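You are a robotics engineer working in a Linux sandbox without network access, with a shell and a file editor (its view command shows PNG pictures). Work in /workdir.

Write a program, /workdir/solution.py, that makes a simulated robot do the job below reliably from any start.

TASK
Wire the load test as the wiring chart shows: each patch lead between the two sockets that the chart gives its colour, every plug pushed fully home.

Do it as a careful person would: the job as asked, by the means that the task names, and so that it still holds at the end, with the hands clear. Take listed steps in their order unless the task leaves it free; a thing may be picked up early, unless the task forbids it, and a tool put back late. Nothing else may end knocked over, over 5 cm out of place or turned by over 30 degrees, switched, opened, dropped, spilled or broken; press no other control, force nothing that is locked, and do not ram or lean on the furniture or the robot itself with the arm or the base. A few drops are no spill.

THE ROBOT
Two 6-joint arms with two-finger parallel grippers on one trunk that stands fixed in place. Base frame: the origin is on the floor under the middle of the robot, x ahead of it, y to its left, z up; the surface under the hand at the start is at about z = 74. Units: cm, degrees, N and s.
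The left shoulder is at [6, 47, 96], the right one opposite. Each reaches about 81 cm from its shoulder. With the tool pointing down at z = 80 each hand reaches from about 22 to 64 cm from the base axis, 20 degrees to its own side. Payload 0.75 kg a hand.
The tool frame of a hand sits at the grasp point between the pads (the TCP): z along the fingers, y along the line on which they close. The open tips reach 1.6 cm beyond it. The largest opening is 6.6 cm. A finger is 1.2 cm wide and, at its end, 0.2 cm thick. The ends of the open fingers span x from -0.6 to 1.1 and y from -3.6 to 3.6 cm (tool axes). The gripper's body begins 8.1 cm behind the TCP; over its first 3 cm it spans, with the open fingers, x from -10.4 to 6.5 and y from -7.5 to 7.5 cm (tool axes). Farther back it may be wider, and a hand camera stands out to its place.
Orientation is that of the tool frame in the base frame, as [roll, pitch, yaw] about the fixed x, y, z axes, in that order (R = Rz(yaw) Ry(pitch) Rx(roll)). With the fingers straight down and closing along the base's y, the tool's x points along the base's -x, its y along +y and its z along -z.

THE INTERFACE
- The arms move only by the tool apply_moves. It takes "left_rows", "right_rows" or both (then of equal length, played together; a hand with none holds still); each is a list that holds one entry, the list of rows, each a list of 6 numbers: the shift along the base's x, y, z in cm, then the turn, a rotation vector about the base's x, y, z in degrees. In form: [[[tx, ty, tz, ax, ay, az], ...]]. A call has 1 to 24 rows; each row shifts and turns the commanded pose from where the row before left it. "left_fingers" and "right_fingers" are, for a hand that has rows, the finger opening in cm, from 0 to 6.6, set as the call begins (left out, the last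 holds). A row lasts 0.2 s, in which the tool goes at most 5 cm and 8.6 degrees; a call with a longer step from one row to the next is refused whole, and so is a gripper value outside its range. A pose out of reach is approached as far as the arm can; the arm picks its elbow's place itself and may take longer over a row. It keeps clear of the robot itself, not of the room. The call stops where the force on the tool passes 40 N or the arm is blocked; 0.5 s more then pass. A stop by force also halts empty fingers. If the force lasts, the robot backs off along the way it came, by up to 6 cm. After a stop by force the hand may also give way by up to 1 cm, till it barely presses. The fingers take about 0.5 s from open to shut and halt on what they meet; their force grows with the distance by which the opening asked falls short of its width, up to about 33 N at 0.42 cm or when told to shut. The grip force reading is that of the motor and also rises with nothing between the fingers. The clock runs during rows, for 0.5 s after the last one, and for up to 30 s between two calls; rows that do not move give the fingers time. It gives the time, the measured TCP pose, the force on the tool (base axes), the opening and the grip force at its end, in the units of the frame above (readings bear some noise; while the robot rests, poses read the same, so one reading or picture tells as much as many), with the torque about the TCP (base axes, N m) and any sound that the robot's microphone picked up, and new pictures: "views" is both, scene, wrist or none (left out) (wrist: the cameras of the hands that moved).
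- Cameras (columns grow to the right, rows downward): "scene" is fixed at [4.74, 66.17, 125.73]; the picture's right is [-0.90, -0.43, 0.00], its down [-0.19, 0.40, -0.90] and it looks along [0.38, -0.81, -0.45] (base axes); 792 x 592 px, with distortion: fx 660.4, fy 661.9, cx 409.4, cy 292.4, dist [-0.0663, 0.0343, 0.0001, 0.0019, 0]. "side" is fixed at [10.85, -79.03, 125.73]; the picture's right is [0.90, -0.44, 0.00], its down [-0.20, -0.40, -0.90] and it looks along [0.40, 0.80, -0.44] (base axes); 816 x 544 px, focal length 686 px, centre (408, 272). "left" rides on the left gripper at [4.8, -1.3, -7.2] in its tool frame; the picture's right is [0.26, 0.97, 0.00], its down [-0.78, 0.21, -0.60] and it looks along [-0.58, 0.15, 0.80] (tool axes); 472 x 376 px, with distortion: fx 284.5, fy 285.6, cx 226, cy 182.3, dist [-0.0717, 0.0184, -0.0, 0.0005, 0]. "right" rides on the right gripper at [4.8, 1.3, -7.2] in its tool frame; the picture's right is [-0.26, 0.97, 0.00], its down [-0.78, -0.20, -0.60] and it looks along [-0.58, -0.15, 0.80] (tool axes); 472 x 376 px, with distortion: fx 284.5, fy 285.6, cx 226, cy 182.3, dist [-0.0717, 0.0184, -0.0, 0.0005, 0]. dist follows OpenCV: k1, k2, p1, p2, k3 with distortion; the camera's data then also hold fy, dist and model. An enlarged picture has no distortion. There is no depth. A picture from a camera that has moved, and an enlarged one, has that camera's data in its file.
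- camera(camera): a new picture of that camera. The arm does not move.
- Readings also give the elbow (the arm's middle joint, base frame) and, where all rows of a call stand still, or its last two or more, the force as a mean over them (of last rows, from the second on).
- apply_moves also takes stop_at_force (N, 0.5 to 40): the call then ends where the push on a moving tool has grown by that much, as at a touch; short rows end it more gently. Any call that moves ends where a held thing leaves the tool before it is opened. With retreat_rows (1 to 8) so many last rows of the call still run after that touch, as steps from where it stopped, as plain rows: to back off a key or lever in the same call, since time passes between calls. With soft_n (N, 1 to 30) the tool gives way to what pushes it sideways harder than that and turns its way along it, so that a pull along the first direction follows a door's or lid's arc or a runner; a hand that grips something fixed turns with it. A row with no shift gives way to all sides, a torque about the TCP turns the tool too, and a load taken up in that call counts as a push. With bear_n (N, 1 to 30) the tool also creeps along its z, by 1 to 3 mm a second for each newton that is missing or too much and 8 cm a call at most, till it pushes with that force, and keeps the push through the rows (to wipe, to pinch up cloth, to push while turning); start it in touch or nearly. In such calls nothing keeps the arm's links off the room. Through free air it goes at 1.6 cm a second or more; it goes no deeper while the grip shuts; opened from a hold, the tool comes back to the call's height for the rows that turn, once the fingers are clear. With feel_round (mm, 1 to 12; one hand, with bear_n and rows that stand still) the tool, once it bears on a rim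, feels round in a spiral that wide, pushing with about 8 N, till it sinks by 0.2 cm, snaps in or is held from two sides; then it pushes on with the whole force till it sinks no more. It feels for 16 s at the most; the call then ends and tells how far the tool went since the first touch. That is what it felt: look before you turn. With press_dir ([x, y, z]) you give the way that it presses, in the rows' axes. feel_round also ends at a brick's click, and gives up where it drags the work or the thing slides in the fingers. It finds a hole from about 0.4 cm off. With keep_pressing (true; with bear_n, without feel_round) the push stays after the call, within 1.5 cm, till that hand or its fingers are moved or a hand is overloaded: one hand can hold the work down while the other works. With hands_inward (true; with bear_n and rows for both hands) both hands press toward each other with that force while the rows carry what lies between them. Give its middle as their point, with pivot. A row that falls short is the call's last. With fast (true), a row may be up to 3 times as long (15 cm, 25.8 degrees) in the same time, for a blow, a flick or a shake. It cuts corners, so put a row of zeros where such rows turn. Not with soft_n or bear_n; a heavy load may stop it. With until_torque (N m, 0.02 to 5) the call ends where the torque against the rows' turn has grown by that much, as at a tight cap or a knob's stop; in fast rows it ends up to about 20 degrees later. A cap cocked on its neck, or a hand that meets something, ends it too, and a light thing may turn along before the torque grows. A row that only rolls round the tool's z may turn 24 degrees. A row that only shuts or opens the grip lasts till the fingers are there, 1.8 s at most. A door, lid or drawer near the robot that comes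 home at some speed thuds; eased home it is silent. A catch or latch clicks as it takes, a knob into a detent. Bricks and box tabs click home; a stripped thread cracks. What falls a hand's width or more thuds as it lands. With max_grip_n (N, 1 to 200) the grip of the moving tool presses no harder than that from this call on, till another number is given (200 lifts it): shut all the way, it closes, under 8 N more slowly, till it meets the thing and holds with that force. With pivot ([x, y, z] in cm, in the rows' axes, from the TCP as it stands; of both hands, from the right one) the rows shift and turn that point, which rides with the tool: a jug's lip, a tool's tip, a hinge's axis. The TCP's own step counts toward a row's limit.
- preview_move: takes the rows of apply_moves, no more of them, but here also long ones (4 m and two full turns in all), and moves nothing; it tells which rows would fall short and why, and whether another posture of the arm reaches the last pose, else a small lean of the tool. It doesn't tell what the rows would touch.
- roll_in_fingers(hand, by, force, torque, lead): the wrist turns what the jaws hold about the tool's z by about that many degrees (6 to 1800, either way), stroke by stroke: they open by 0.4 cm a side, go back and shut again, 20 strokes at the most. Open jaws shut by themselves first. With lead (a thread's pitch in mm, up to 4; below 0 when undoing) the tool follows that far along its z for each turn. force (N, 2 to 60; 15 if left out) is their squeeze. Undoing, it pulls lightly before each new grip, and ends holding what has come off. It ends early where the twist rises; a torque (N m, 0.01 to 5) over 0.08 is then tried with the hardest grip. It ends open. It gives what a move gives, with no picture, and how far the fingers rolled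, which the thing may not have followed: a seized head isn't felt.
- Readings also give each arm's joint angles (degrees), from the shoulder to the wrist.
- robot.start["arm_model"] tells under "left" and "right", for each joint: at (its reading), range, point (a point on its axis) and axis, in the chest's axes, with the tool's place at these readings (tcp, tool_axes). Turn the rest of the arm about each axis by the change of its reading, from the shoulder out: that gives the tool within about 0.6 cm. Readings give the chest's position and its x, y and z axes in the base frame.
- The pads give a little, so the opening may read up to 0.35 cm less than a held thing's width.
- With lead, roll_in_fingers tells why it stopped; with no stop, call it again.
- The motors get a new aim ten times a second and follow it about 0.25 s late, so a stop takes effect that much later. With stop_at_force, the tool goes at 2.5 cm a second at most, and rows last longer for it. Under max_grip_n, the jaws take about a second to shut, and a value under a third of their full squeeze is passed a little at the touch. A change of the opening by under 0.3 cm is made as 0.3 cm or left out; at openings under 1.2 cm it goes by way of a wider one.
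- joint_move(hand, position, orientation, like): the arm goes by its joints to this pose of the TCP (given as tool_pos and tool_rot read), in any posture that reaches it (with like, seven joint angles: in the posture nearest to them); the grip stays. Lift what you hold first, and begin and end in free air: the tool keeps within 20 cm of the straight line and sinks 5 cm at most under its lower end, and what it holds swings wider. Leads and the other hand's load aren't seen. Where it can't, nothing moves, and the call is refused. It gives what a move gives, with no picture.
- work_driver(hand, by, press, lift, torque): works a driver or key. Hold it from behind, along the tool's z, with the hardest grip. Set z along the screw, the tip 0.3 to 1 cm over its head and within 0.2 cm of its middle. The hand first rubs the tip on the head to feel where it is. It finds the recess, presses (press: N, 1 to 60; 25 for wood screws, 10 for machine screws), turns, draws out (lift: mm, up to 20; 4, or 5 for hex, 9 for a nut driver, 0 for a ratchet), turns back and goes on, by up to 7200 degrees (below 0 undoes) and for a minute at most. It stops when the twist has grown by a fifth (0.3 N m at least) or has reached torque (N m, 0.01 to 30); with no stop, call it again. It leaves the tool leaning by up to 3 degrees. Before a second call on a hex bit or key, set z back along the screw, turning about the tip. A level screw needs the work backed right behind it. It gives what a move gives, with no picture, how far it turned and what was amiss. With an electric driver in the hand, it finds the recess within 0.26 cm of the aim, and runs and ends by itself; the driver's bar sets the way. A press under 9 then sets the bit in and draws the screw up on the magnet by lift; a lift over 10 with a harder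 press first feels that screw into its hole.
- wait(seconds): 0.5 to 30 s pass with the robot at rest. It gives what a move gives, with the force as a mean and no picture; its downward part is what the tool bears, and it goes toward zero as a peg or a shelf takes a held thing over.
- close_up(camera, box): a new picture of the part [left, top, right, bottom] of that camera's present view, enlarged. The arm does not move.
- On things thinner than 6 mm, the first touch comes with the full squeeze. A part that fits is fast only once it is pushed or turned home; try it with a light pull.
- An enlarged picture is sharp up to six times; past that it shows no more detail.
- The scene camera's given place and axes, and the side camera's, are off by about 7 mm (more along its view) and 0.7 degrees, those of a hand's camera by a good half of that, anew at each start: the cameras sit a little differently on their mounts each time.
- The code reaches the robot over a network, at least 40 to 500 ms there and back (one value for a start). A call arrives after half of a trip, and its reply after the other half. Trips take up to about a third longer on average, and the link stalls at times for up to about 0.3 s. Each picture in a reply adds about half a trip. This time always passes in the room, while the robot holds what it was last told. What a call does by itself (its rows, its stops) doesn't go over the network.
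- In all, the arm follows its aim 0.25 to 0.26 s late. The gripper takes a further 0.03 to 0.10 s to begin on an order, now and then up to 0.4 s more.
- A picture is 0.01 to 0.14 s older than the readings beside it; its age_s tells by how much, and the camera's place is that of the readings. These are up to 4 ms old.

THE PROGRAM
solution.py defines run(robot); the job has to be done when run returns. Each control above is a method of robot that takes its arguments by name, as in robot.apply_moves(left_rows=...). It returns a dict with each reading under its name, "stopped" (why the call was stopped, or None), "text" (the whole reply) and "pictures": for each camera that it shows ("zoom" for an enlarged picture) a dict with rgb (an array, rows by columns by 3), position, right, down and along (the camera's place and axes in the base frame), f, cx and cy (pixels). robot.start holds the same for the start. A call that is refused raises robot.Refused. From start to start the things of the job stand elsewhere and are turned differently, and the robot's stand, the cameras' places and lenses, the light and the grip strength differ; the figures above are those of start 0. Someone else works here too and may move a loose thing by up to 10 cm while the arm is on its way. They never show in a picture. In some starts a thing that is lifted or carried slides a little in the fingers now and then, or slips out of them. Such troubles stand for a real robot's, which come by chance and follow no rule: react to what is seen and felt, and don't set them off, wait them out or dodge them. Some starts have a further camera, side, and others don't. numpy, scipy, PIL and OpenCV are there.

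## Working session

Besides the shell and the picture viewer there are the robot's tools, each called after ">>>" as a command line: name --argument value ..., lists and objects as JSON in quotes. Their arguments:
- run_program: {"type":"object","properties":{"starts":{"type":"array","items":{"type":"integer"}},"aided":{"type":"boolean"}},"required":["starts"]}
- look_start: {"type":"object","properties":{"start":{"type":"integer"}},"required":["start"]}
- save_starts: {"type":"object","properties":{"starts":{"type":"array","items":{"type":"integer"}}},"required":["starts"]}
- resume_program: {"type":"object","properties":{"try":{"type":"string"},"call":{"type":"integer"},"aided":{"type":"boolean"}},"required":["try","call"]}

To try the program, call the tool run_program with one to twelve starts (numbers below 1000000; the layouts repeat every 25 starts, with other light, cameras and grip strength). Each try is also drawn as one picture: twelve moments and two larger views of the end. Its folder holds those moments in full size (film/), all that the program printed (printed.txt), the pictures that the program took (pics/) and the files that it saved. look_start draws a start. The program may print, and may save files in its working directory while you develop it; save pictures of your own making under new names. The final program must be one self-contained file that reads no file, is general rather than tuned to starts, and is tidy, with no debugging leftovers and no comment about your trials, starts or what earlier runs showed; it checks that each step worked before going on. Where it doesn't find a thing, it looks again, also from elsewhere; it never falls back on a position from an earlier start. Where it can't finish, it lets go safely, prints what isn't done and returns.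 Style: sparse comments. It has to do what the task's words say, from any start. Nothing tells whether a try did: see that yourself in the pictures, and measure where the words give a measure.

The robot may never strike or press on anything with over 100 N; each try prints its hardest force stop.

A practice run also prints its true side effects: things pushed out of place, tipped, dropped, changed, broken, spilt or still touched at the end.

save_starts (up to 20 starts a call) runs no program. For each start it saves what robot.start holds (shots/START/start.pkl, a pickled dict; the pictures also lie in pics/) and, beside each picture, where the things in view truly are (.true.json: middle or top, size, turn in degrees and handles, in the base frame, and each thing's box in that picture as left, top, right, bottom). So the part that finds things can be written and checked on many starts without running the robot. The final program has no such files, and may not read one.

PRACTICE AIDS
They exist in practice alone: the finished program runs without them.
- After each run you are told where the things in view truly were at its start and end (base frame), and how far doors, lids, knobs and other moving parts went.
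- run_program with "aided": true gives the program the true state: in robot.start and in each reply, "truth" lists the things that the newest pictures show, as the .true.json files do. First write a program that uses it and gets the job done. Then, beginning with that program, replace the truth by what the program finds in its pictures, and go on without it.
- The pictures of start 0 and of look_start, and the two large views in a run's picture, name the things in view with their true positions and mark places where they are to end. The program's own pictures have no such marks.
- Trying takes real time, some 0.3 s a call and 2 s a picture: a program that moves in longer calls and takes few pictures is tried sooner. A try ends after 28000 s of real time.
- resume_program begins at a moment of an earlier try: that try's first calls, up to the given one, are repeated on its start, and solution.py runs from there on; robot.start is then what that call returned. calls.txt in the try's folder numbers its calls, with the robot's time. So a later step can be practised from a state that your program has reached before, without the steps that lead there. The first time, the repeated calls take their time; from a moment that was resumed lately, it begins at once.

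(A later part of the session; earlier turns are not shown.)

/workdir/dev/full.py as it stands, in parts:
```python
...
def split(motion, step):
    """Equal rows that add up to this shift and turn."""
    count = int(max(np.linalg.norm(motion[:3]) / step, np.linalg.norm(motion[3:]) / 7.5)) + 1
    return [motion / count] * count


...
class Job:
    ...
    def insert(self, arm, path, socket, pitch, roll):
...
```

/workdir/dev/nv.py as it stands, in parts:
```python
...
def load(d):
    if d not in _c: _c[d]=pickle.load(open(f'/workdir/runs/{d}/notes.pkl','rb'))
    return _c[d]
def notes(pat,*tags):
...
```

```bash
cd /workdir; sed -n 1,90p runs/016_start3/log.txt | cut -c1-220
```

```text
   1 r [25.07, -42.19, 104.78] [179.1, 0.4, 180.0] F [3.5, 1.6, 1.8] w 6.6 q4,5 0 89  t 2.5 
   2 l [28.97, 21.95, 100.1] [179.7, 25.4, 179.5] F [2.79, -4.71, 1.08] w 6.6 q4,5 -24 62  t 4.6 
   3 l [37.54, 6.19, 87.36] [179.4, 25.0, 179.6] F [-3.98, 5.8, -0.09] w 6.6 q4,5 -27 54  t 7.0 
   4 l [29.34, 4.92, 102.99] [179.8, 24.9, -179.8] F [0.04, -0.21, -3.04] w 6.6 q4,5 -23 79  t 9.2 
   5 l [29.21, 6.91, 102.07] [179.8, -0.5, 172.8] F [-4.55, 7.18, -3.2] w 6.6 q4,5 0 91  t 11.2 
   6 l [29.04, 23.86, 102.57] [-179.3, 0.5, 172.1] F [3.43, -4.45, 1.72] w 6.6 q4,5 0 81  t 13.3 
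   7 l [24.95, 42.13, 104.6] [-179.7, 0.2, -179.9] F [3.3, -1.3, 2.5] w 6.6 q4,5 0 89  t 15.2 
   8 r [28.72, -22.09, 99.28] [-179.0, 24.3, -179.5] F [-1.58, -4.15, -1.43] w 6.6 q4,5 -24 62  t 17.4 
   9 r [37.9, -6.05, 87.67] [-179.9, 25.1, 179.9] F [-2.95, -5.79, 0.29] w 6.6 q4,5 -27 54  t 19.9 
   10 r [28.99, -4.76, 102.98] [-179.8, 25.2, 180.0] F [0.18, 0.51, -2.82] w 6.6 q4,5 -24 79  t 22.1 
   11 r [29.23, -6.98, 102.1] [179.9, -0.4, -172.9] F [-3.98, -5.63, -1.96] w 6.6 q4,5 0 90  t 24.1 
   12 r [29.05, -24.19, 102.64] [179.5, 0.3, -171.9] F [3.73, 3.8, 1.86] w 6.6 q4,5 0 82  t 26.3 
   13 r [25.51, -41.21, 104.17] [177.4, 1.2, 179.6] F [3.5, 1.1, 2.3] w 6.6 q4,5 2 86  t 38.3 
   14 l [25.27, 8.01, 92.34] [178.1, 30.5, 172.4] F [-1.08, 5.53, 0.27] w 6.6 q4,5 -35 57  t 41.4 
15 CHART  wiring=('red', 'yellow', 'red', 'black', 'yellow', 'black', 'blue', 'green', 'green', 'blue')
15 SEARCH  red[[1.0, 39.1, 16.4, -0.6], [0.9, 39.2, 21.2, -0.6]] yel[[0.9, 39.5, 33.3, 6.4], [0.9, 39.9, 28.5, 6.4]] gre[[0.9, 48.7, 6.8, 30.4], [0.9, 46.1, 10.9, 30.4]] bla[[0.9, 37.6, 2.1, -28.6], [0.8, 35.3, -2.2, -28
15 SEARCH  red[[1.0, 39.3, 21.2, -1.0], [0.9, 39.3, 16.3, -2.2]] yel[[0.9, 39.5, 33.2, 6.4], [0.9, 40.0, 28.4, 5.2]] gre[[0.9, 48.7, 6.8, 30.4], [0.9, 46.1, 10.9, 30.4]] bla[[0.7, 35.4, -2.1, -28.2], [0.6, 37.4, 2.4, 153
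15 SEARCH  red[[1.0, 39.3, 21.2, -1.0], [0.9, 39.3, 16.3, -2.2]] yel[[0.9, 39.5, 33.2, 6.4], [0.9, 40.0, 28.4, 5.2]] gre[[0.9, 48.7, 6.8, 30.4], [0.9, 46.1, 10.9, 30.4]] blu[[0.9, 42.2, -14.1, 21.0], [0.9, 44.0, -18.5, 2
15 SEARCH  red[[1.0, 39.3, 21.2, -1.0], [0.9, 39.3, 16.3, -2.2]] yel[[0.9, 39.5, 33.2, 6.4], [0.9, 40.0, 28.4, 5.2]] gre[[0.9, 48.7, 6.8, 30.4], [0.9, 46.1, 10.9, 30.4]] blu[[1.0, 43.9, -18.5, 21.6], [0.9, 42.2, -14.1, 2
15 WIRE colour=red plug=[ 0.95 39.33 21.16 -1.  ] socket=0 left grip=[25, 0, 0] roll=0
   16 l [34.27, 22.21, 88.38] [-179.7, 13.3, 176.9] F [3.67, -3.94, -0.95] w 6.6 q4,5 -12 45  t 48.1 
16 EXAMINE  colour=red plug=[ 0.95 39.33 21.16 -1.  ] found=[array([ 1.  , 39.34, 21.18, -1.2 ])]
16 WAY along=0.00 left=1.30 right=1.30
   17 l [38.76, 22.76, 77.15] [178.6, 23.6, -178.4] F [0.82, -1.24, 2.81] w 2.6 q4,5 -45 25  t 50.6 
17 HOVER  colour=red plug=[ 1.   39.38 21.18 -2.2 ] miss=-0.22
   18 l [38.72, 22.9, 75.81] [178.5, 23.5, -178.3] F [0.3, 0.3, 0.0] w 2.6 q4,5 -49 24 row 10 (left hand): the force on the tool changed by as muc t 53.5 
   19 l [38.83, 22.84, 75.81] [178.6, 23.8, -178.4] F [0.6, 0.6, -0.1] w 2.6 q4,5 -50 23 row 5 (left hand): the force on the tool changed by as much t 55.1 
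   20 l [38.81, 22.86, 76.26] [178.5, 23.7, -178.4] F [1.38, -1.51, -4.03] w 2.6 q4,5 -48 24  t 56.6 
   21 l [38.87, 22.84, 76.31] [178.5, 23.9, -178.5] F [2.43, -2.41, -0.66] w 1.02 q4,5 -49 24  t 58.2 
21 GRIP left colour=red gap=0.00
   22 l [45.72, 30.89, 79.47] [-179.6, 23.7, -175.9] F [-4.23, 1.53, 1.58] w 1.02 q4,5 -34 21  t 62.0 
23 AIM  socket=0 pitch=25 miss=[2.54 0.9  0.15] axis=[2.27 0.77] seen=0.92 size=1.02 share=1.00 ahead=0.74
   24 l [47.21, 31.96, 79.43] [-179.0, 22.7, -177.7] F [-5.57, 1.91, 1.36] w 1.02 q4,5 -26 20  t 65.7 
25 AIM  socket=0 pitch=25 miss=[ 0.98 -0.09  0.21] axis=[ 0.13 -0.15] seen=0.94 size=1.01 share=0.85 ahead=0.73
   26 l [47.46, 31.9, 79.68] [-179.3, 22.4, -177.7] F [-5.14, 1.48, 1.34] w 1.02 q4,5 -25 21  t 69.6 
27 AIM  socket=0 pitch=25 miss=[ 0.78 -0.05 -0.03] axis=[ 0.3  -0.19] seen=0.90 size=1.01 share=0.83 ahead=0.69
   28 l [48.87, 31.94, 79.71] [-179.4, 22.4, -178.1] F [-8.78, 1.25, 2.0] w 1.02 q4,5 -22 22  t 73.3 
   29 l [48.99, 31.92, 79.75] [-179.1, 22.5, -178.1] F [-11.55, 0.98, 0.6] w 1.02 q4,5 -22 22  t 74.8 
   30 l [49.26, 31.93, 79.73] [-179.1, 22.5, -178.0] F [-13.99, 0.48, -0.51] w 1.02 q4,5 -22 22  t 76.5 
   31 l [49.3, 31.9, 79.69] [-179.2, 22.3, -178.3] F [-22.92, 1.88, 2.84] w 1.02 q4,5 -21 23  t 78.2 
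   32 l [49.36, 31.88, 79.67] [-179.0, 22.2, -177.8] F [-27.38, 2.49, 1.72] w 1.02 q4,5 -21 23  t 79.8 
   33 l [49.43, 31.89, 79.64] [-179.2, 22.4, -178.1] F [-30.39, 1.6, 1.71] w 1.02 q4,5 -21 23  t 81.5 
   34 l [49.56, 31.86, 79.65] [-179.2, 22.5, -178.0] F [-28.18, 0.46, -0.67] w 1.02 q4,5 -22 23  t 83.2 
   35 l [49.8, 31.86, 79.69] [-179.0, 22.6, -178.3] F [-32.58, 0.37, -1.92] w 1.02 q4,5 -21 23  t 84.9 
35 PUSHED load=34 heard=False
   36 l [49.77, 31.93, 79.74] [-179.1, 22.5, -177.8] F [-5.22, 1.32, 1.73] w 1.02 q4,5 -21 23  t 86.8 
   37 l [49.79, 31.94, 79.75] [-179.1, 22.5, -177.8] F [-4.23, 2.07, 1.58] w 2.02 q4,5 -21 23  t 88.5 
   38 l [48.84, 31.92, 79.72] [-179.4, 22.2, -178.0] F [6.2, -1.2, -3.1] w 2.02 q4,5 -22 23  t 89.7 
   39 l [48.82, 31.86, 79.75] [-179.1, 22.4, -178.0] F [5.28, -2.15, -0.64] w 0.95 q4,5 -22 22  t 91.4 
   40 l [48.88, 31.86, 79.8] [-179.3, 22.7, -178.1] F [-4.26, -2.01, -0.01] w 0.93 q4,5 -23 22  t 93.3 
   41 l [48.91, 31.85, 79.82] [-179.3, 22.8, -178.3] F [-8.27, -1.36, 0.0] w 0.93 q4,5 -23 22  t 95.0 
   42 l [48.98, 31.86, 79.88] [-179.4, 22.9, -178.4] F [-11.59, -0.71, -0.06] w 0.9 q4,5 -23 22  t 96.7 
   43 l [49.05, 31.8, 79.94] [-179.1, 23.0, -178.4] F [-15.05, -1.12, -3.39] w 0.9 q4,5 -23 22  t 98.4 
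   44 l [50.71, 32.8, 81.07] [-177.9, 25.4, -176.5] F [-1.7, 1.3, 0.5] w 0.0 q4,5 -23 21 row 3 (left hand): the held thing left the tool; the comman t 99.8 
44 PUSHED load=26 heard=False
   45 l [50.72, 32.8, 81.08] [-177.9, 25.4, -176.5] F [-1.93, 0.56, -0.05] w 0.0 q4,5 -23 21  t 101.1 
   46 l [50.74, 32.75, 81.09] [-177.9, 25.5, -176.6] F [-0.36, 0.43, 0.97] w 2.0 q4,5 -23 21  t 102.8 
   47 l [50.1, 32.94, 80.68] [-178.1, 25.1, -176.5] F [6.5, -1.6, -3.7] w 2.0 q4,5 -24 20  t 103.9 
   48 l [50.0, 32.88, 80.66] [-178.1, 24.9, -176.5] F [4.73, -1.62, -3.64] w 0.0 q4,5 -24 20  t 105.5 
48 TROUBLE text=the plug does not go home
   49 l [49.99, 32.9, 80.66] [-178.2, 25.3, -176.9] F [5.73, -1.84, -2.88] w 2.4 q4,5 -25 20  t 107.2 
   50 l [45.21, 32.81, 91.29] [-177.6, 25.1, -176.2] F [5.0, -2.8, -1.7] w 2.4 q4,5 -16 35  t 109.1 
   51 l [29.03, 32.0, 102.62] [-179.5, -1.9, 175.1] F [0.09, -0.13, -2.92] w 6.6 q4,5 1 83  t 111.2 
51 SEARCH  yel[[0.9, 39.9, 28.4, 5.2], [0.7, 39.5, 33.1, 1.0]] gre[[0.9, 48.7, 6.8, 30.4], [0.9, 46.1, 10.9, 30.4]] blu[[1.0, 43.9, -18.5, 21.6], [0.9, 42.2, -14.1, 21.0]] bla[[0.7, 35.4, -2.2, -27.4], [0.6, 37.4, 2.4, 1
   52 l [28.78, 18.41, 100.99] [178.6, -2.8, 174.7] F [-3.39, 4.31, -2.13] w 6.6 q4,5 1 84  t 114.8 
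52 SEARCH  red[[0.9, 40.0, 16.1, -59.4]] yel[[0.9, 39.8, 28.4, 5.8]] gre[[0.9, 46.0, 10.9, 30.2], [0.8, 48.6, 6.9, 29.2]] blu[[1.0, 43.9, -18.5, 21.6], [0.9, 42.2, -14.1, 21.0]] bla[[0.8, 35.3, -2.0, -28.0], [0.6, 37.4, 
   53 l [28.62, 36.1, 102.58] [-179.2, -1.2, 175.1] F [3.92, -2.28, 1.65] w 6.6 q4,5 1 83  t 119.4 
53 SEARCH  red[[1.0, 40.1, 16.2, -60.0]] yel[[0.9, 39.9, 28.4, 4.6], [0.8, 39.5, 33.2, 4.0]] gre[[0.6, 39.3, 62.9, -95.0], [0.9, 46.0, 10.9, 30.2]] blu[[1.0, 43.9, -18.5, 21.6], [0.9, 42.2, -14.1, 21.0]] bla[[0.8, 35.3, 
   54 l [34.7, 32.36, 101.33] [-179.8, -2.9, 174.5] F [-3.44, 2.58, -1.62] w 6.6 q4,5 1 82  t 123.0 
54 SEARCH  red[[1.0, 40.1, 16.2, -60.0]] yel[[1.0, 39.9, 28.4, 5.0], [0.8, 39.5, 33.2, 3.6]] gre[[0.5, 38.2, 58.2, 5.8], [0.6, 39.3, 62.9, -95.0]] blu[[1.0, 43.9, -18.5, 21.6], [0.9, 42.2, -14.1, 21.0]] bla[[0.5, 46.3, 3
   55 l [28.81, 10.39, 101.32] [178.6, -2.4, 174.7] F [-3.77, 5.42, -2.84] w 6.6 q4,5 1 89  t 126.8 
55 SEARCH  red[[0.9, 40.0, 16.1, -59.4]] yel[[0.9, 39.8, 28.3, 6.4], [0.7, 39.3, 33.1, 7.4]] gre[[0.9, 48.5, 6.8, 30.4], [0.9, 46.0, 10.9, 31.0]] blu[[1.0, 43.9, -18.5, 21.6], [0.9, 42.2, -14.1, 21.0]] bla[[1.0, 37.5, 2.
   56 l [28.6, 36.03, 102.71] [-179.1, -1.1, 175.7] F [3.94, -2.23, 1.44] w 6.6 q4,5 1 83  t 131.3 
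56 SEARCH  red[[1.0, 40.0, 16.2, -60.0]] yel[[0.9, 39.9, 28.4, 5.6], [0.8, 39.4, 33.2, 3.6]] gre[[0.6, 39.3, 63.2, 82.2], [0.6, 38.3, 58.0, 4.0]] blu[[1.0, 43.9, -18.5, 21.6], [0.9, 42.2, -14.1, 21.0]] bla[[0.5, 44.5, 39
   57 l [28.99, 16.87, 101.44] [178.7, -3.2, 174.6] F [-3.18, 4.71, -2.95] w 6.6 q4,5 1 85  t 135.1 
57 SEARCH  red[[0.9, 40.0, 16.1, -60.0]] yel[[0.9, 39.8, 28.4, 6.4], [0.6, 39.3, 33.2, 9.0]] gre[[0.9, 46.0, 10.9, 30.2], [0.9, 48.5, 6.8, 29.6]] blu[[1.0, 43.9, -18.5, 21.6], [0.9, 42.2, -14.1, 21.0]] bla[[0.7, 35.3, -1
   58 l [29.51, 2.88, 101.35] [178.5, -2.0, 174.4] F [-4.25, 8.09, -2.9] w 6.6 q4,5 0 98  t 139.1 
58 SEARCH  red[[0.9, 40.0, 16.0, -59.6]] yel[[0.9, 39.9, 28.3, 6.4]] gre[[0.9, 48.5, 6.8, 30.4], [0.9, 46.0, 10.9, 31.4]] blu[[1.0, 43.9, -18.5, 21.6], [0.9, 42.2, -14.1, 21.0]] bla[[0.9, 37.6, 2.1, -27.4], [0.8, 35.2, -
   59 l [28.46, 31.0, 102.74] [-179.0, -1.4, 175.4] F [3.74, -3.37, 1.79] w 6.6 q4,5 1 83  t 143.2 
59 SEARCH  red[[0.9, 40.0, 16.0, -59.6]] yel[[0.9, 39.9, 28.4, 5.6], [0.7, 39.4, 33.2, 0.0]] gre[[0.9, 48.5, 6.8, 30.4], [0.9, 46.0, 10.9, 31.4]] blu[[1.0, 43.9, -18.5, 21.6], [0.9, 42.2, -14.1, 21.0]] bla[[0.9, 37.6, 2.
   60 l [35.18, 16.91, 101.16] [179.0, -3.1, 174.4] F [-4.13, 4.7, -2.26] w 6.6 q4,5 1 88  t 146.7 
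60 SEARCH  red[[1.0, 40.0, 16.0, -59.4]] yel[[1.0, 39.8, 28.3, 5.8], [0.6, 39.4, 33.2, 9.6]] gre[[0.9, 46.1, 10.9, 31.0], [0.9, 48.5, 6.8, 30.4]] blu[[1.0, 43.9, -18.5, 21.6], [0.9, 42.2, -14.1, 21.0]] bla[[0.9, 37.7, 2.
   61 l [29.25, 0.69, 101.43] [179.0, -2.2, 163.0] F [-4.73, 8.98, -3.57] w 6.6 q4,5 1 102  t 150.5 
61 SEARCH  red[[1.0, 40.0, 16.0, -59.6]] yel[[0.9, 39.8, 28.3, 6.4], [0.6, 39.4, 33.2, 9.6]] gre[[0.9, 48.5, 6.8, 31.0], [0.9, 46.1, 10.9, 31.0]] blu[[1.0, 43.9, -18.5, 21.6], [0.9, 42.2, -14.1, 21.0]] bla[[0.9, 37.6, 2.
   62 l [28.49, 36.07, 102.87] [-178.7, -1.3, 175.5] F [3.73, -2.49, 1.81] w 6.6 q4,5 1 84  t 154.6 
62 SEARCH  red[[1.0, 40.0, 16.2, -60.0]] yel[[0.9, 39.9, 28.4, 5.2], [0.8, 39.5, 33.2, 4.6]] gre[[0.7, 39.3, 62.9, -95.0], [0.6, 38.3, 58.0, 4.0]] blu[[1.0, 43.9, -18.5, 21.6], [0.9, 42.2, -14.1, 21.0]] bla[[0.5, 42.8, 3
62 WIRE colour=yellow plug=[ 0.93 39.86 28.43  5.2 ] socket=4 left grip=[25, 0, 0] roll=0
   63 l [34.17, 29.5, 87.28] [179.5, 12.2, 175.1] F [1.15, -0.45, 2.06] w 6.6 q4,5 -10 40  t 158.9 
63 EXAMINE  colour=yellow plug=[ 0.93 39.86 28.43  5.2 ] found=[array([ 0.99, 39.91, 28.37,  5.2 ])]
63 WAY along=0.00 left=1.30 right=1.30
```

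```bash
cd /workdir; cat > /tmp/push.py <<'E'
import sys; sys.path.insert(0,'/workdir/dev')
from nv import *
import re
for p in sorted(glob.glob('/workdir/runs/'+sys.argv[1]+'/notes.pkl')):
    d=p.split('/')[-2]; N=load(d); C=pickle.load(open(f'/workdir/runs/{d}/calls.pkl','rb'))
    last=None
    for n in N:
        if n['tag']=='aim': last=n
        if n['tag']=='pushed' and last is not None:
            a=last['view'].arm; h=a.name
            p0=np.array(a.reading[0]); 
            s=''
            for k in range(last['n'],n['n']):
                r=C[k][2]
                if h+'_tool_pos' not in r: continue
                F=r.get(h+'_mean force',r[h+'_ft_force'])
                dp=np.array(r[h+'_tool_pos'])-p0
                s+=' %.2f/%d'%(dp[0]-last['miss'][0],-F[0])
            print(d[9:],n['n'],h[0],'s%d'%last['socket'],'ah %.2f'%last['ahead'],'miss',last['miss'][1:],'ax',np.round(last['axis'],1),'OK ' if n['heard'] else 'NO ',s,'| dyz',dp[1:],'w',r[h+'_width'])
            last=None
E
python3 /tmp/push.py '016*'
```

```text
1 45 r s8 ah 0.97 miss [-0.09 -0.09] ax [-0.4  0.2] NO   0.58/8 0.85/9 1.14/13 1.18/22 1.32/23 2.78/0 | dyz [-0.52  0.7 ] w 0.0
1 82 r s7 ah 1.47 miss [-0.12 -0.09] ax [0.3 1.8] OK   0.71/8 1.22/12 1.31/17 1.47/19 1.53/24 1.94/28 | dyz [-0.19 -0.03] w 1.04
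1 165 l s4 ah 0.41 miss [0.1  0.03] ax [-0.3 -0. ] OK   0.65/11 1.10/10 1.27/14 1.34/22 1.42/26 1.77/1 | dyz [0.19 0.08] w 1.04
1 188 l s1 ah 0.84 miss [ 0.1  -0.05] ax [0.1 0.2] NO   0.43/8 0.56/11 0.92/14 1.01/18 1.06/24 1.11/26 1.16/30 1.54/30 | dyz [0.14 0.1 ] w 1.04
1 234 l s0 ah 0.78 miss [ 0.05 -0.14] ax [ 0.2 -0.3] OK   0.57/8 0.67/9 1.04/17 1.15/25 1.33/23 1.65/26 1.84/34 | dyz [ 0.12 -0.12] w 1.04
1 278 r s6 ah 0.90 miss [-0.11 -0.12] ax [-0.4  0.2] OK   0.69/9 1.16/11 1.37/20 1.79/20 | dyz [-0.1  -0.02] w 0.94
1 300 r s9 ah 0.75 miss [ 0.13 -0.08] ax [-0.4 -0.1] OK   0.55/8 0.89/7 1.17/17 1.29/20 1.69/21 | dyz [0.13 0.07] w 1.04
1 404 r s5 ah 0.33 miss [ 0.1  -0.06] ax [-0.5 -0.4] OK   0.43/12 0.57/13 0.99/18 1.16/24 1.68/20 | dyz [0.1  0.01] w 1.04
2 32 r s8 ah 0.83 miss [-0.   -0.02] ax [0.1 0.8] OK   0.47/8 0.67/9 1.21/10 1.39/23 1.81/20 | dyz [0.06 0.08] w 1.04
2 80 l s1 ah 0.80 miss [0.03 0.03] ax [ 0.3 -0.6] NO   0.78/6 1.26/7 2.78/-1 | dyz [0.91 0.51] w 0.0
2 138 r s9 ah 1.27 miss [0.11 0.  ] ax [-0.6  0.1] OK   0.56/8 0.71/10 1.16/15 1.34/19 1.83/19 | dyz [0.05 0.11] w 1.02
2 167 r s6 ah 0.79 miss [-0.11 -0.07] ax [-0.5  0.2] OK   0.64/12 1.12/11 1.33/20 1.82/23 | dyz [-0.07  0.  ] w 1.02
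2 188 l s0 ah 0.84 miss [ 0.02 -0.02] ax [ 0.2 -1.1] OK   0.67/9 0.95/11 1.15/16 1.29/21 1.46/25 1.92/22 | dyz [-0.02  0.04] w 1.02
2 223 l s2 ah 1.26 miss [-0.08 -0.07] ax [0.4 0.5] OK   0.66/8 1.15/9 1.34/16 1.84/18 | dyz [-0.05 -0.02] w 1.04
2 376 r s5 ah 0.60 miss [ 0.05 -0.1 ] ax [-0.  -0.3] NO   0.53/7 2.31/9 | dyz [-1.17  0.23] w 0.0
3 35 l s0 ah 0.69 miss [-0.05 -0.03] ax [ 0.3 -0.2] NO   0.63/8 0.75/11 1.02/13 1.06/22 1.12/27 1.19/30 1.32/28 1.56/32 | dyz [-0.04  0.01] w 1.02
3 77 l s4 ah 0.79 miss [0.02 0.02] ax [0.  1.1] OK   0.57/5 1.00/9 1.24/20 1.70/19 | dyz [0.   0.16] w 1.02
3 101 l s1 ah 0.65 miss [ 0.05 -0.1 ] ax [-0.3  0. ] NO   0.58/8 0.64/11 0.80/15 0.85/19 0.92/24 0.96/28 1.16/29 1.33/32 | dyz [0.02 0.05] w 1.02
3 166 r s9 ah 0.52 miss [ 0.03 -0.12] ax [-0.2 -0.6] OK   0.56/9 0.80/10 1.09/15 1.35/20 1.91/20 | dyz [-0.15  0.17] w 0.9
3 183 r s6 ah 0.62 miss [-0.09 -0.12] ax [-0.8  0.4] OK   0.58/9 0.91/9 1.27/19 1.78/20 | dyz [-0.24 -0.04] w 1.05
3 278 l s2 ah 0.74 miss [ 0.08 -0.05] ax [ 0.4 -0.2] NO   0.56/10 0.80/10 2.52/7 | dyz [1.25 0.57] w 0.0
3 369 l s5 ah 1.04 miss [-0.14 -0.07] ax [ 1.1 -1.1] NO   0.60/4 0.95/7 1.06/24 1.17/25 1.23/26 1.29/1 | dyz [-0.07 -0.09] w 1.05
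4 29 l s4 ah 0.82 miss [ 0.01 -0.01] ax [-0.1 -0.6] OK   0.58/9 1.03/15 1.27/20 1.71/20 | dyz [-0.08  0.07] w 1.04
4 49 l s1 ah 0.78 miss [ 0.06 -0.06] ax [ 0. -0.] OK   0.65/8 1.12/13 1.33/16 1.79/20 | dyz [ 0.04 -0.03] w 1.04
4 65 l s0 ah 1.07 miss [-0.02  0.02] ax [ 0.1 -0.3] OK   0.62/9 0.94/9 1.23/16 1.75/19 | dyz [-0.09  0.04] w 1.04
4 192 r s3 ah 0.39 miss [-0.01 -0.06] ax [-0.2  0.5] NO   0.77/8 1.23/6 1.39/6 1.65/24 1.67/14 1.68/0 | dyz [ 0.   -0.03] w 0.92
4 225 r s8 ah 0.68 miss [-0.05  0.02] ax [-0.2  0.4] OK   0.63/9 1.03/7 1.29/15 1.46/20 1.84/19 | dyz [-0.11  0.06] w 1.04
4 242 r s7 ah 1.30 miss [-0.14 -0.03] ax [-0.1  0.5] OK   0.67/9 1.13/9 1.35/17 1.84/17 | dyz [-0.25 -0.03] w 1.04
4 273 r s9 ah 1.07 miss [-0.07  0.06] ax [-0.6 -0.2] OK   0.59/7 0.90/6 1.13/15 1.33/19 1.81/19 | dyz [-0.17  0.16] w 1.04
4 291 r s6 ah 0.87 miss [-0.05 -0.01] ax [-0.8 -1. ] OK   0.14/13 0.94/8 1.22/16 1.71/19 | dyz [-0.14 -0.05] w 1.04
4 355 r s5 ah 1.24 miss [ 0.07 -0.05] ax [-0.2 -0.9] OK   0.59/10 1.09/7 1.29/18 1.76/19 | dyz [ 0.03 -0.01] w 1.04
5 36 r s9 ah 0.76 miss [-0.03  0.01] ax [0.  0.1] OK   0.80/7 1.03/12 1.31/16 1.42/20 1.50/27 1.59/26 1.73/31 2.20/29 | dyz [-0.13 -0.03] w 1.04
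5 60 r s6 ah 0.65 miss [0.01 0.11] ax [ 0.3 -0.5] OK   0.87/8 1.42/6 1.59/18 2.15/21 | dyz [-0.01 -0.05] w 1.04
5 84 r s8 ah 0.64 miss [-0.09 -0.01] ax [0.2 0.3] NO   0.54/9 0.85/9 1.19/11 1.43/15 1.47/22 1.64/27 1.74/29 1.95/30 | dyz [-0.13 -0.05] w 1.04
5 188 l s4 ah 0.32 miss [0.13 0.  ] ax [-0.2 -0.2] NO   0.56/6 0.93/14 1.09/16 1.19/18 1.24/5 | dyz [0.15 0.01] w 1.04
5 242 l s1 ah 1.01 miss [-0.01  0.13] ax [ 0.6 -0.1] OK   0.59/9 1.00/8 1.15/19 1.31/19 1.76/20 | dyz [0.01 0.16] w 0.99
5 281 l s0 ah 1.35 miss [0.06 0.07] ax [0.3 0.1] OK   0.62/8 0.72/10 1.18/11 1.32/22 1.42/21 1.48/28 1.91/27 | dyz [0.05 0.06] w 1.04
5 299 l s2 ah 0.87 miss [-0.06 -0.04] ax [0.  0.6] OK   0.44/9 0.57/10 1.09/12 1.33/21 1.74/22 | dyz [-0.12 -0.06] w 1.04
7 34 l s0 ah 0.75 miss [-0.07 -0.04] ax [-0.6 -0. ] OK   0.61/10 0.88/8 1.08/16 1.18/20 1.28/24 1.41/26 2.02/21 | dyz [0.05 0.16] w 1.03
7 54 l s2 ah 0.52 miss [0.   0.03] ax [ 0.2 -0.6] OK   0.70/6 1.04/9 1.20/16 1.42/22 1.86/18 | dyz [0.12 0.05] w 1.03
7 75 r s5 ah 0.96 miss [-0.1  -0.04] ax [-0.4 -0.3] NO   0.63/9 1.21/6 1.24/21 1.35/17 1.48/20 1.61/4 | dyz [-0.15 -0.09] w 1.03
7 124 r s9 ah 0.89 miss [-0.08 -0.12] ax [0.2 0.7] OK   0.62/7 0.88/10 1.18/15 1.36/19 1.56/23 1.99/22 | dyz [-0.06 -0.02] w 1.03
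7 139 r s6 ah 0.71 miss [-0.07 -0.04] ax [-0.6 -0.9] NO   1.69/1 | dyz [-0.92  0.18] w 0.0
7 164 r s6 ah 0.70 miss [-0.12 -0.08] ax [0. 0.] OK   0.49/7 0.68/10 1.07/13 1.15/19 1.82/20 | dyz [-0.12  0.05] w 1.06
7 183 r s8 ah 1.06 miss [ 0.02 -0.03] ax [-0.1 -1.1] NO   0.62/8 0.81/12 2.92/4 | dyz [-1.79  0.57] w 0.0
7 216 r s3 ah 1.03 miss [ 0.05 -0.08] ax [ 0.1 -0.3] NO   0.68/9 0.83/12 1.02/17 1.16/15 1.30/6 | dyz [ 0.02 -0.06] w 1.03
7 252 r s7 ah 0.73 miss [-0.   -0.14] ax [ 0.1 -0. ] NO   0.37/7 0.73/9 0.88/16 1.06/20 1.10/26 1.35/25 1.69/27 2.64/2 | dyz [-0.2   0.48] w 0.0
7 283 l s4 ah 0.44 miss [-0.1  -0.14] ax [ 0.2 -1.1] NO   0.70/6 0.78/16 1.02/21 1.30/25 1.41/-5 | dyz [-0.15 -0.28] w 1.03
```

```bash
cd /workdir; ls runs/015_start3; sed -n 14,75p runs/015_start3/log.txt | cut -c1-200; cat /tmp/tp.py | head -40
```

```text
calls.pkl
calls.txt
film
film.png
log.txt
notes.pkl
pics
printed.txt
solution.py
   14 l [27.08, 9.44, 90.64] [177.4, 23.5, -177.7] F [-1.62, 5.55, 0.12] w 6.6 q4,5 -26 60  t 38.2 
14 CHART 
15 CHARTZOOM 
15 SEARCH  red[[0.9, 39.1, 16.4, -0.6]] yel[[0.9, 39.4, 33.4, 7.4]] gre[[0.9, 46.1, 10.8, 31.0], [0.9, 48.7, 6.8, 30.4]] bla[[0.9, 37.6, 2.2, -28.0], [0.8, 35.3, -2.1, -28.0]]
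15 SEARCH  red[[1.0, 39.1, 16.4, -1.0], [1.0, 39.2, 21.2, -1.0]] yel[[0.9, 39.4, 33.2, 6.4], [0.9, 39.8, 28.4, 5.8]] gre[[0.9, 46.1, 10.8, 31.0], [0.9, 48.7, 6.8, 30.4]] bla[[0.7, 37.6, 2.3, -29.0], [
15 SEARCH  red[[1.0, 39.1, 16.3, 0.0], [1.0, 39.2, 21.2, -1.0]] yel[[0.9, 39.4, 33.2, 6.4], [0.9, 39.8, 28.4, 5.8]] gre[[0.9, 46.1, 10.8, 31.0], [0.9, 48.7, 6.8, 30.4]] blu[[0.9, 42.2, -14.2, 21.0], [
15 SEARCH  red[[1.0, 39.1, 16.3, 0.0], [1.0, 39.2, 21.2, -1.0]] yel[[0.9, 39.4, 33.2, 6.4], [0.9, 39.8, 28.4, 5.8]] gre[[0.9, 46.1, 10.8, 31.0], [0.9, 48.7, 6.8, 30.4]] blu[[0.9, 43.9, -18.6, 21.6], [
15 WIRE colour=red plug=[ 0.98 39.08 16.29  0.  ] socket=2 left posture=[25, np.int64(0), np.int64(0)]
   16 l [36.03, 17.74, 81.18] [179.4, 23.9, -176.1] F [0.92, -1.0, 2.26] w 2.8 q4,5 -36 35  t 42.9 
16 HOVER  colour=red plug=[ 0.98 39.08 16.29  0.  ] found=[array([ 1.  , 39.23, 16.45, -1.6 ]), array([ 1.  , 39.31, 21.36, -1.2 ])]
   17 l [39.09, 17.68, 77.06] [179.3, 24.4, -177.8] F [-3.4, 3.3, 2.3] w 2.8 q4,5 -41 30  t 44.8 
   18 l [39.23, 17.77, 75.77] [179.3, 24.4, -177.8] F [-1.0, 1.5, 0.8] w 2.8 q4,5 -44 28 stopped in row 11 (left hand): the force on the tool changed by as much as was asked; the commanded pose now li
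18 TOUCH  colour=red plug=[ 1.   39.23 16.45 -1.6 ] place=[38.93 16.46 75.81]
   19 l [39.25, 17.75, 76.04] [179.6, 24.1, -177.4] F [0.2, -2.1, -3.0] w 2.8 q4,5 -42 28  t 48.6 
   20 l [39.28, 17.75, 76.09] [179.6, 24.2, -177.4] F [1.14, -1.79, -0.78] w 1.05 q4,5 -43 28  t 50.3 
20 GRIP left colour=red
   21 l [39.21, 17.65, 83.49] [179.7, 23.8, -177.3] F [-0.12, -0.36, -3.8] w 1.05 q4,5 -31 38  t 52.2 
22 LIFTED  colour=red
   23 l [45.42, 20.59, 78.94] [179.5, 23.0, -176.1] F [-4.81, 3.5, 1.42] w 1.05 q4,5 -31 32  t 54.8 
24 FAR  colour=red socket=2 c=[45.8 19.8 77.6] yaw=-89.00 tilt=90 hole=[51.6 19.7 78. ]
   25 l [47.99, 20.51, 79.15] [179.6, 22.7, -177.2] F [-5.76, 3.69, 1.43] w 1.05 q4,5 -27 33  t 56.7 
26 NEAR  colour=red socket=2 c=[48.4 19.7 77.8] yaw=-90.00 tilt=90 hole=[51.6 19.7 78. ]
   27 l [48.28, 20.52, 79.32] [179.7, 22.9, -177.1] F [-5.09, 3.95, 1.42] w 1.05 q4,5 -27 33  t 59.3 
28 NEAR  colour=red socket=2 c=[48.7 19.7 78. ] yaw=-90.00 tilt=90 hole=[51.6 19.7 78. ]
   29 l [49.44, 20.47, 79.31] [179.6, 22.9, -177.4] F [-11.95, 3.6, 1.35] w 1.05 q4,5 -26 34  t 61.8 
30 CONTACT  colour=red socket=2 c=[49.8 19.7 78. ] yaw=-91.00 tilt=90 hole=[51.6 19.7 78. ]
   31 l [49.89, 20.47, 79.35] [180.0, 23.1, -177.3] F [-10.36, 1.01, -0.74] w 1.05 q4,5 -26 34  t 63.8 
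   32 l [50.13, 20.43, 79.31] [179.9, 22.9, -177.3] F [-20.03, 3.77, 1.82] w 1.05 q4,5 -25 34  t 65.7 
   33 l [50.57, 20.42, 79.31] [-179.9, 23.1, -177.1] F [-21.69, 2.93, 1.01] w 1.05 q4,5 -25 34  t 67.3 {'heard': 'snap'}
33 PUSHED load=19 heard=snap
   34 l [50.55, 20.47, 79.32] [180.0, 23.1, -176.9] F [-0.08, 0.24, 1.54] w 1.05 q4,5 -25 35  t 69.0 
35 HOME  colour=red socket=2 c=[50.9 19.7 78. ] yaw=-90.00 tilt=90 hole=[51.6 19.7 78. ]
   36 l [50.52, 20.46, 79.29] [-179.9, 23.0, -176.7] F [0.01, -0.23, 0.82] w 2.45 q4,5 -25 35  t 71.0 
   37 l [45.4, 20.3, 90.27] [179.5, 22.9, -177.1] F [4.8, -3.9, -1.3] w 2.45 q4,5 -21 47  t 72.8 
   38 l [29.72, 21.31, 99.95] [179.0, -7.3, -177.0] F [0.2, 0.19, -2.87] w 6.58 q4,5 4 84  t 74.9 
38 SEARCH  red[[0.9, 47.2, 25.2, 14.2]] yel[[0.9, 39.4, 33.3, 5.8], [0.9, 39.8, 28.4, 5.8]] gre[[0.9, 46.1, 10.8, 31.0], [0.9, 48.7, 6.8, 30.4]] blu[[0.9, 43.9, -18.6, 21.6], [0.9, 42.2, -14.2, 21.0]]
38 WIRE colour=red plug=[ 0.93 47.16 25.22 14.2 ] socket=0 left posture=[25, np.int64(0), np.int64(0)]
   39 l [43.74, 25.7, 81.01] [179.4, 23.6, -162.6] F [0.97, -0.97, 2.38] w 2.77 q4,5 -35 35  t 78.7 
39 HOVER  colour=red plug=[ 0.93 47.16 25.22 14.2 ] found=[array([ 1.  , 47.32, 25.32, 14.6 ])]
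   40 l [46.88, 26.6, 77.06] [179.4, 24.3, -161.5] F [-4.6, 2.6, 2.9] w 2.77 q4,5 -39 32  t 80.6 
   41 l [46.99, 26.55, 75.78] [179.5, 24.4, -161.3] F [-0.6, 1.0, 1.5] w 2.77 q4,5 -41 30 stopped in row 11 (left hand): the force on the tool changed by as much as was asked; the commanded pose now l
41 TOUCH  colour=red plug=[ 1.   47.32 25.32 14.6 ] place=[47.03 25.25 75.81]
   42 l [47.03, 26.59, 75.95] [179.4, 24.5, -161.3] F [1.2, -1.1, -4.5] w 2.77 q4,5 -41 31  t 84.4 
   43 l [46.93, 26.54, 75.98] [179.5, 24.2, -161.1] F [1.09, -1.43, -0.99] w 1.05 q4,5 -40 31  t 86.1 
43 GRIP left colour=red
   44 l [46.12, 26.52, 83.19] [179.1, 23.6, -161.2] F [3.13, -1.86, -3.72] w 1.05 q4,5 -31 40  t 88.0 
45 LIFTED  colour=red
   46 l [45.58, 31.82, 79.51] [-179.6, 23.4, -175.8] F [-5.14, 1.82, 1.27] w 1.05 q4,5 -33 20  t 90.6 
47 FAR  colour=red socket=0 c=[46.  31.  78.2] yaw=-90.00 tilt=90 hole=[51.6 31.2 78. ]
   48 l [48.03, 31.93, 79.34] [-179.1, 23.3, -175.4] F [-5.21, 1.65, 1.42] w 1.05 q4,5 -28 21  t 92.5 
49 NEAR  colour=red socket=0 c=[48.5 31.2 78.1] yaw=-90.00 tilt=90 hole=[51.6 31.2 78. ]
   50 l [49.39, 31.88, 79.29] [-178.9, 23.4, -175.7] F [-11.22, 1.12, 1.16] w 1.05 q4,5 -26 22  t 95.1 
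51 CONTACT  colour=red socket=0 c=[49.8 31.2 78. ] yaw=-90.00 tilt=90 hole=[51.6 31.2 78. ]
   52 l [49.77, 31.87, 79.3] [-178.8, 23.4, -175.5] F [-9.43, 0.12, -2.66] w 1.05 q4,5 -25 22  t 96.8 
   53 l [50.04, 31.87, 79.25] [-178.9, 23.5, -175.7] F [-18.37, 1.62, 2.18] w 1.05 q4,5 -25 22  t 98.5 
   54 l [50.51, 31.84, 79.23] [-178.7, 23.6, -175.7] F [-17.6, 0.0, 0.15] w 1.05 q4,5 -24 22  t 100.0 {'heard': 'snap'}
54 PUSHED load=19 heard=snap
   55 l [50.48, 31.88, 79.27] [-179.1, 23.5, -175.9] F [1.95, -1.24, -2.48] w 1.05 q4,5 -25 23  t 101.4 
56 HOME  colour=red socket=0 c=[50.9 31.2 78. ] yaw=-90.00 tilt=90 hole=[51.6 31.2 78. ]
   57 l [50.41, 31.9, 79.23] [-178.9, 23.3, -175.5] F [1.02, -0.91, -0.6] w 2.45 q4,5 -24 23  t 103.4 
   58 l [45.19, 31.86, 90.34] [-178.7, 23.1, -175.6] F [5.3, -2.4, -1.1] w 2.45 q4,5 -17 37  t 105.3 
   59 l [30.07, 25.62, 100.35] [179.4, -6.8, -177.4] F [0.35, 0.09, -3.37] w 6.58 q4,5 4 83  t 107.4 
import sys; sys.path.insert(0,'/workdir/dev')
from nv import *
rows=[]
for d in sorted(glob.glob('runs/'+sys.argv[1])):
    d=d[5:]; N=notes(d); C=pickle.load(open(f'runs/{d}/calls.pkl','rb'))
    for i,n in enumerate(N):
        if n['tag']=='pushed':
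            c=N[i-1]; b=N[i-2]; a=c['view'].arm; h=a.name; s=a.side
            P=lambda k:(np.array(C[k][2][h+'_tool_pos']),Rot.from_euler('xyz',C[k][2][h+'_tool_rot'],degrees=True),np.array(C[k][2].get(h+'_mean force',C[k][2][h+'_ft_force'])))
            p0,p1,p2=P(b['n']-2),P(c['n']-2),P(n['n']-1)
            m=np.array([1,s,1]); w=np.array([s,1,s])
            Cx=a.compliance(a.pos+a.rot.apply([0,0,1.4])+2.5*X)[:,0]
            rows.append((c['hole'][1]*s,n['load'],c['tilt'],b['c'][1:]-b['hole'][1:],(p1[0]-p0[0])*m,(p2[0]-p1[0])*m,(p2[1]*p1[1].inv()).as_rotvec(degrees=True)*w,(p2[2]-p0[2])*m,Cx[:3]*m*10))
rows.sort(key=lambda r:r[0])
np.set_printoptions(formatter={'float':lambda x:'%5.2f'%x if abs(x)<10 else '%5.0f'%x})
for r in rows[::2]: print('%5.1f'%r[0],*r[1:])
print(*[np.mean([r[k] for r in rows],0) for k in range(1,9)])
```

```bash
cd /workdir; awk '$1>=72 && $1<=86' runs/016_start2/log.txt | cut -c1-200; echo; awk '$1>=132 && $1<=142' runs/016_start7/log.txt | cut -c1-200;echo; awk '$1>=176 && $1<=186' runs/016_start7/log.txt | cut -c1-200; echo;  awk '$1>=66 && $1<=80' runs/016_start7/log.txt | cut -c1-200
```

```text
   72 l [43.06, 22.23, 76.48] [-175.7, 17.2, 153.7] F [4.43, -3.24, -3.49] w 2.59 q4,5 6 20  t 178.1 
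   73 l [43.08, 22.18, 76.5] [-175.5, 17.4, 153.7] F [4.12, -3.62, -0.6] w 0.96 q4,5 7 20  t 179.8 
73 GRIP left colour=yellow gap=0.00
   74 l [45.66, 17.66, 78.9] [179.6, 16.9, -173.2] F [-4.88, 3.74, 1.45] w 0.96 q4,5 -19 41  t 183.3 
75 AIM  socket=1 pitch=20 miss=[2.36 0.4  0.69] axis=[-1.48  2.65] seen=0.92 size=1.01 share=1.00 ahead=0.86
   76 l [47.26, 17.75, 79.8] [179.6, 14.0, -172.1] F [-5.7, 4.04, 1.28] w 0.94 q4,5 -14 46  t 187.3 
77 AIM  socket=1 pitch=20 miss=[0.81 0.03 0.03] axis=[ 0.27 -0.56] seen=0.88 size=1.00 share=0.77 ahead=0.80
   78 l [48.85, 17.77, 79.87] [179.7, 14.2, -172.3] F [-6.75, 1.22, 1.74] w 0.94 q4,5 -14 47  t 191.6 
   79 l [49.33, 17.74, 79.93] [-179.9, 14.6, -172.3] F [-7.31, -0.48, 0.9] w 0.9 q4,5 -14 47  t 193.5 
   80 l [50.85, 18.66, 80.31] [-179.7, 15.5, -171.6] F [1.2, -0.5, -0.3] w 0.0 q4,5 -14 47 row 6 (left hand): the held thing left the tool; the comman t 195.6 
80 PUSHED load=14 heard=False
   81 l [50.84, 18.66, 80.3] [-179.6, 15.5, -171.6] F [0.7, -0.84, -0.35] w 0.0 q4,5 -14 47  t 196.9 
   82 l [50.83, 18.67, 80.27] [-179.7, 15.6, -171.7] F [1.41, -1.37, 0.61] w 1.98 q4,5 -14 47  t 198.6 
   83 l [49.92, 18.68, 80.36] [-179.9, 15.6, -172.1] F [7.3, -4.8, -3.1] w 2.0 q4,5 -14 46  t 199.9 
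   84 l [49.91, 18.69, 80.41] [-179.8, 15.6, -172.0] F [6.38, -4.24, -3.15] w 0.0 q4,5 -14 46  t 201.6 
   85 l [49.89, 18.67, 80.43] [-179.8, 15.6, -171.9] F [4.18, -2.38, -2.67] w 2.0 q4,5 -15 46  t 203.3 
   86 l [49.1, 18.65, 80.4] [-180.0, 15.6, -172.0] F [6.4, -5.2, -2.9] w 2.0 q4,5 -15 46  t 204.4 

   132 r [45.27, -19.35, 76.39] [-179.7, 23.8, -156.9] F [4.66, 2.88, -3.2] w 2.55 q4,5 -21 17  t 310.7 
132 SLID  colour=blue plug=[  1.    45.5  -18.05  23.6 ] slide=-0.51
   133 r [45.26, -19.35, 76.4] [-179.7, 23.8, -156.9] F [4.82, 2.95, -3.34] w 2.55 q4,5 -21 17  t 311.9 
   134 r [45.2, -19.15, 76.48] [179.6, 23.9, -156.9] F [3.95, 3.51, -0.42] w 0.9 q4,5 -19 16  t 313.5 
134 GRIP right colour=blue gap=0.00
   135 r [46.07, -10.94, 78.88] [-177.0, 24.0, 179.8] F [-4.7, -4.8, 0.9] w 0.9 q4,5 -29 44  t 316.7 
136 AIM  socket=6 pitch=25 miss=[ 2.17 -0.01  1.1 ] axis=[-0.34  1.23] seen=0.79 size=1.02 share=0.89 ahead=0.81
   137 r [47.22, -10.85, 80.05] [-177.5, 22.4, 179.6] F [-5.03, -5.01, 1.55] w 0.9 q4,5 -25 47  t 320.6 
138 AIM  socket=6 pitch=25 miss=[ 1.11 -0.07 -0.04] axis=[-0.55 -0.93] seen=0.83 size=1.02 share=0.82 ahead=0.71
   139 r [50.02, -11.77, 80.23] [-177.3, 23.0, 178.9] F [-1.6, -2.0, -0.4] w 0.0 q4,5 -24 48 row 10 (right hand): the held thing left the tool; the comm t 325.2 
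139 PUSHED load=6 heard=False
   140 r [50.02, -11.77, 80.23] [-177.3, 23.0, 178.9] F [-0.86, -0.89, -0.26] w 0.0 q4,5 -24 48  t 326.4 
   141 r [50.02, -11.78, 80.24] [-177.2, 23.0, 178.9] F [-1.14, -0.84, -0.19] w 2.0 q4,5 -24 49  t 327.9 
   142 r [49.05, -11.8, 80.38] [-177.1, 23.0, 179.5] F [6.5, 5.3, -2.4] w 2.0 q4,5 -25 48  t 329.1 

   176 r [46.66, 0.01, 76.35] [-179.6, 22.3, -148.2] F [3.47, 3.83, -0.95] w 0.97 q4,5 -11 43  t 396.7 
176 GRIP right colour=green gap=0.00
   177 r [45.58, -20.98, 80.25] [-177.9, 24.9, 179.4] F [-3.43, -2.73, 1.33] w 0.97 q4,5 -34 32  t 401.1 
178 AIM  socket=8 pitch=25 miss=[ 2.32 -0.76 -0.54] axis=[-0.97  3.5 ] seen=0.77 size=1.02 share=1.00 ahead=1.12
   179 r [46.99, -21.78, 80.0] [-178.6, 21.2, -179.9] F [-4.9, -2.88, 1.36] w 0.97 q4,5 -25 33  t 405.2 
180 AIM  socket=8 pitch=25 miss=[ 0.98  0.02 -0.03] axis=[-0.06 -1.12] seen=0.81 size=1.02 share=0.82 ahead=1.06
   181 r [48.59, -21.83, 80.09] [-178.5, 21.3, -179.8] F [-8.07, -2.17, 1.98] w 0.95 q4,5 -23 35  t 409.2 
   182 r [48.78, -21.81, 80.0] [-178.5, 21.2, -179.7] F [-12.25, -1.67, 1.92] w 0.92 q4,5 -23 35  t 410.8 
   183 r [50.89, -23.57, 80.57] [-178.7, 22.6, 178.2] F [-4.73, -2.14, 0.18] w 0.0 q4,5 -24 34 row 5 (right hand): the held thing left the tool; the comma t 412.6 
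183 PUSHED load=14 heard=False
   184 r [50.89, -23.57, 80.57] [-178.7, 22.6, 178.2] F [-0.48, -0.37, -0.13] w 0.0 q4,5 -24 34  t 413.7 
   185 r [50.85, -23.53, 80.55] [-178.9, 22.5, 177.9] F [0.42, 0.27, 0.14] w 2.0 q4,5 -24 34  t 415.3 
   186 r [49.84, -23.55, 80.76] [-178.8, 22.7, 178.5] F [6.4, 3.3, -1.6] w 2.0 q4,5 -25 34  t 416.5 

   66 r [45.64, -6.32, 78.78] [-178.7, 22.7, 178.6] F [-4.85, -5.65, 1.53] w 1.06 q4,5 -24 50  t 154.7 
67 AIM  socket=5 pitch=25 miss=[ 2.4  -0.22  0.67] axis=[-0.32  0.41] seen=0.83 size=1.02 share=1.00 ahead=1.04
   68 r [47.21, -6.45, 79.44] [-179.1, 22.7, 178.6] F [-5.35, -5.9, 1.2] w 1.06 q4,5 -23 51  t 158.7 
69 AIM  socket=5 pitch=25 miss=[ 0.88 -0.1  -0.04] axis=[-0.4  -0.27] seen=0.92 size=1.02 share=0.88 ahead=0.96
   70 r [48.72, -6.57, 79.32] [-178.8, 22.6, 179.1] F [-9.31, -4.48, 0.15] w 1.06 q4,5 -22 53  t 163.2 
   71 r [49.3, -6.6, 79.37] [-179.2, 22.9, 178.9] F [-6.07, 1.97, -1.89] w 1.06 q4,5 -22 52  t 165.2 
   72 r [49.33, -6.53, 79.38] [-178.6, 22.4, 179.2] F [-21.74, -8.29, 1.61] w 1.03 q4,5 -22 54  t 167.4 
   73 r [49.44, -6.49, 79.36] [-178.8, 22.5, 179.3] F [-17.08, 0.74, 0.31] w 1.03 q4,5 -22 53  t 169.4 
   74 r [49.57, -6.47, 79.34] [-178.6, 22.7, 179.3] F [-20.83, 0.48, -0.49] w 1.03 q4,5 -22 54  t 171.4 
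   75 r [49.7, -6.6, 79.35] [-178.5, 22.7, 179.4] F [-4.3, -5.4, -1.6] w 1.03 q4,5 -22 53 row 6 (right hand): the arm was blocked; the commanded pose t 173.0 
75 PUSHED load=26 heard=False
   76 r [49.7, -6.6, 79.35] [-178.5, 22.7, 179.4] F [-3.21, -4.63, -1.7] w 1.03 q4,5 -22 53  t 174.2 
   77 r [49.68, -6.65, 79.34] [-178.4, 22.6, 179.4] F [-2.89, -3.49, 0.18] w 2.05 q4,5 -22 54  t 176.6 
   78 r [48.64, -6.43, 79.37] [-178.5, 22.8, 179.9] F [7.5, 7.9, -4.0] w 2.05 q4,5 -23 52  t 177.8 
   79 r [48.62, -6.49, 79.38] [-178.4, 22.9, -180.0] F [6.42, 7.13, -0.45] w 1.03 q4,5 -23 52  t 179.4 
   80 r [48.63, -6.46, 79.39] [-178.4, 22.9, -180.0] F [-4.59, 6.54, -0.27] w 1.03 q4,5 -23 52  t 181.9 
```

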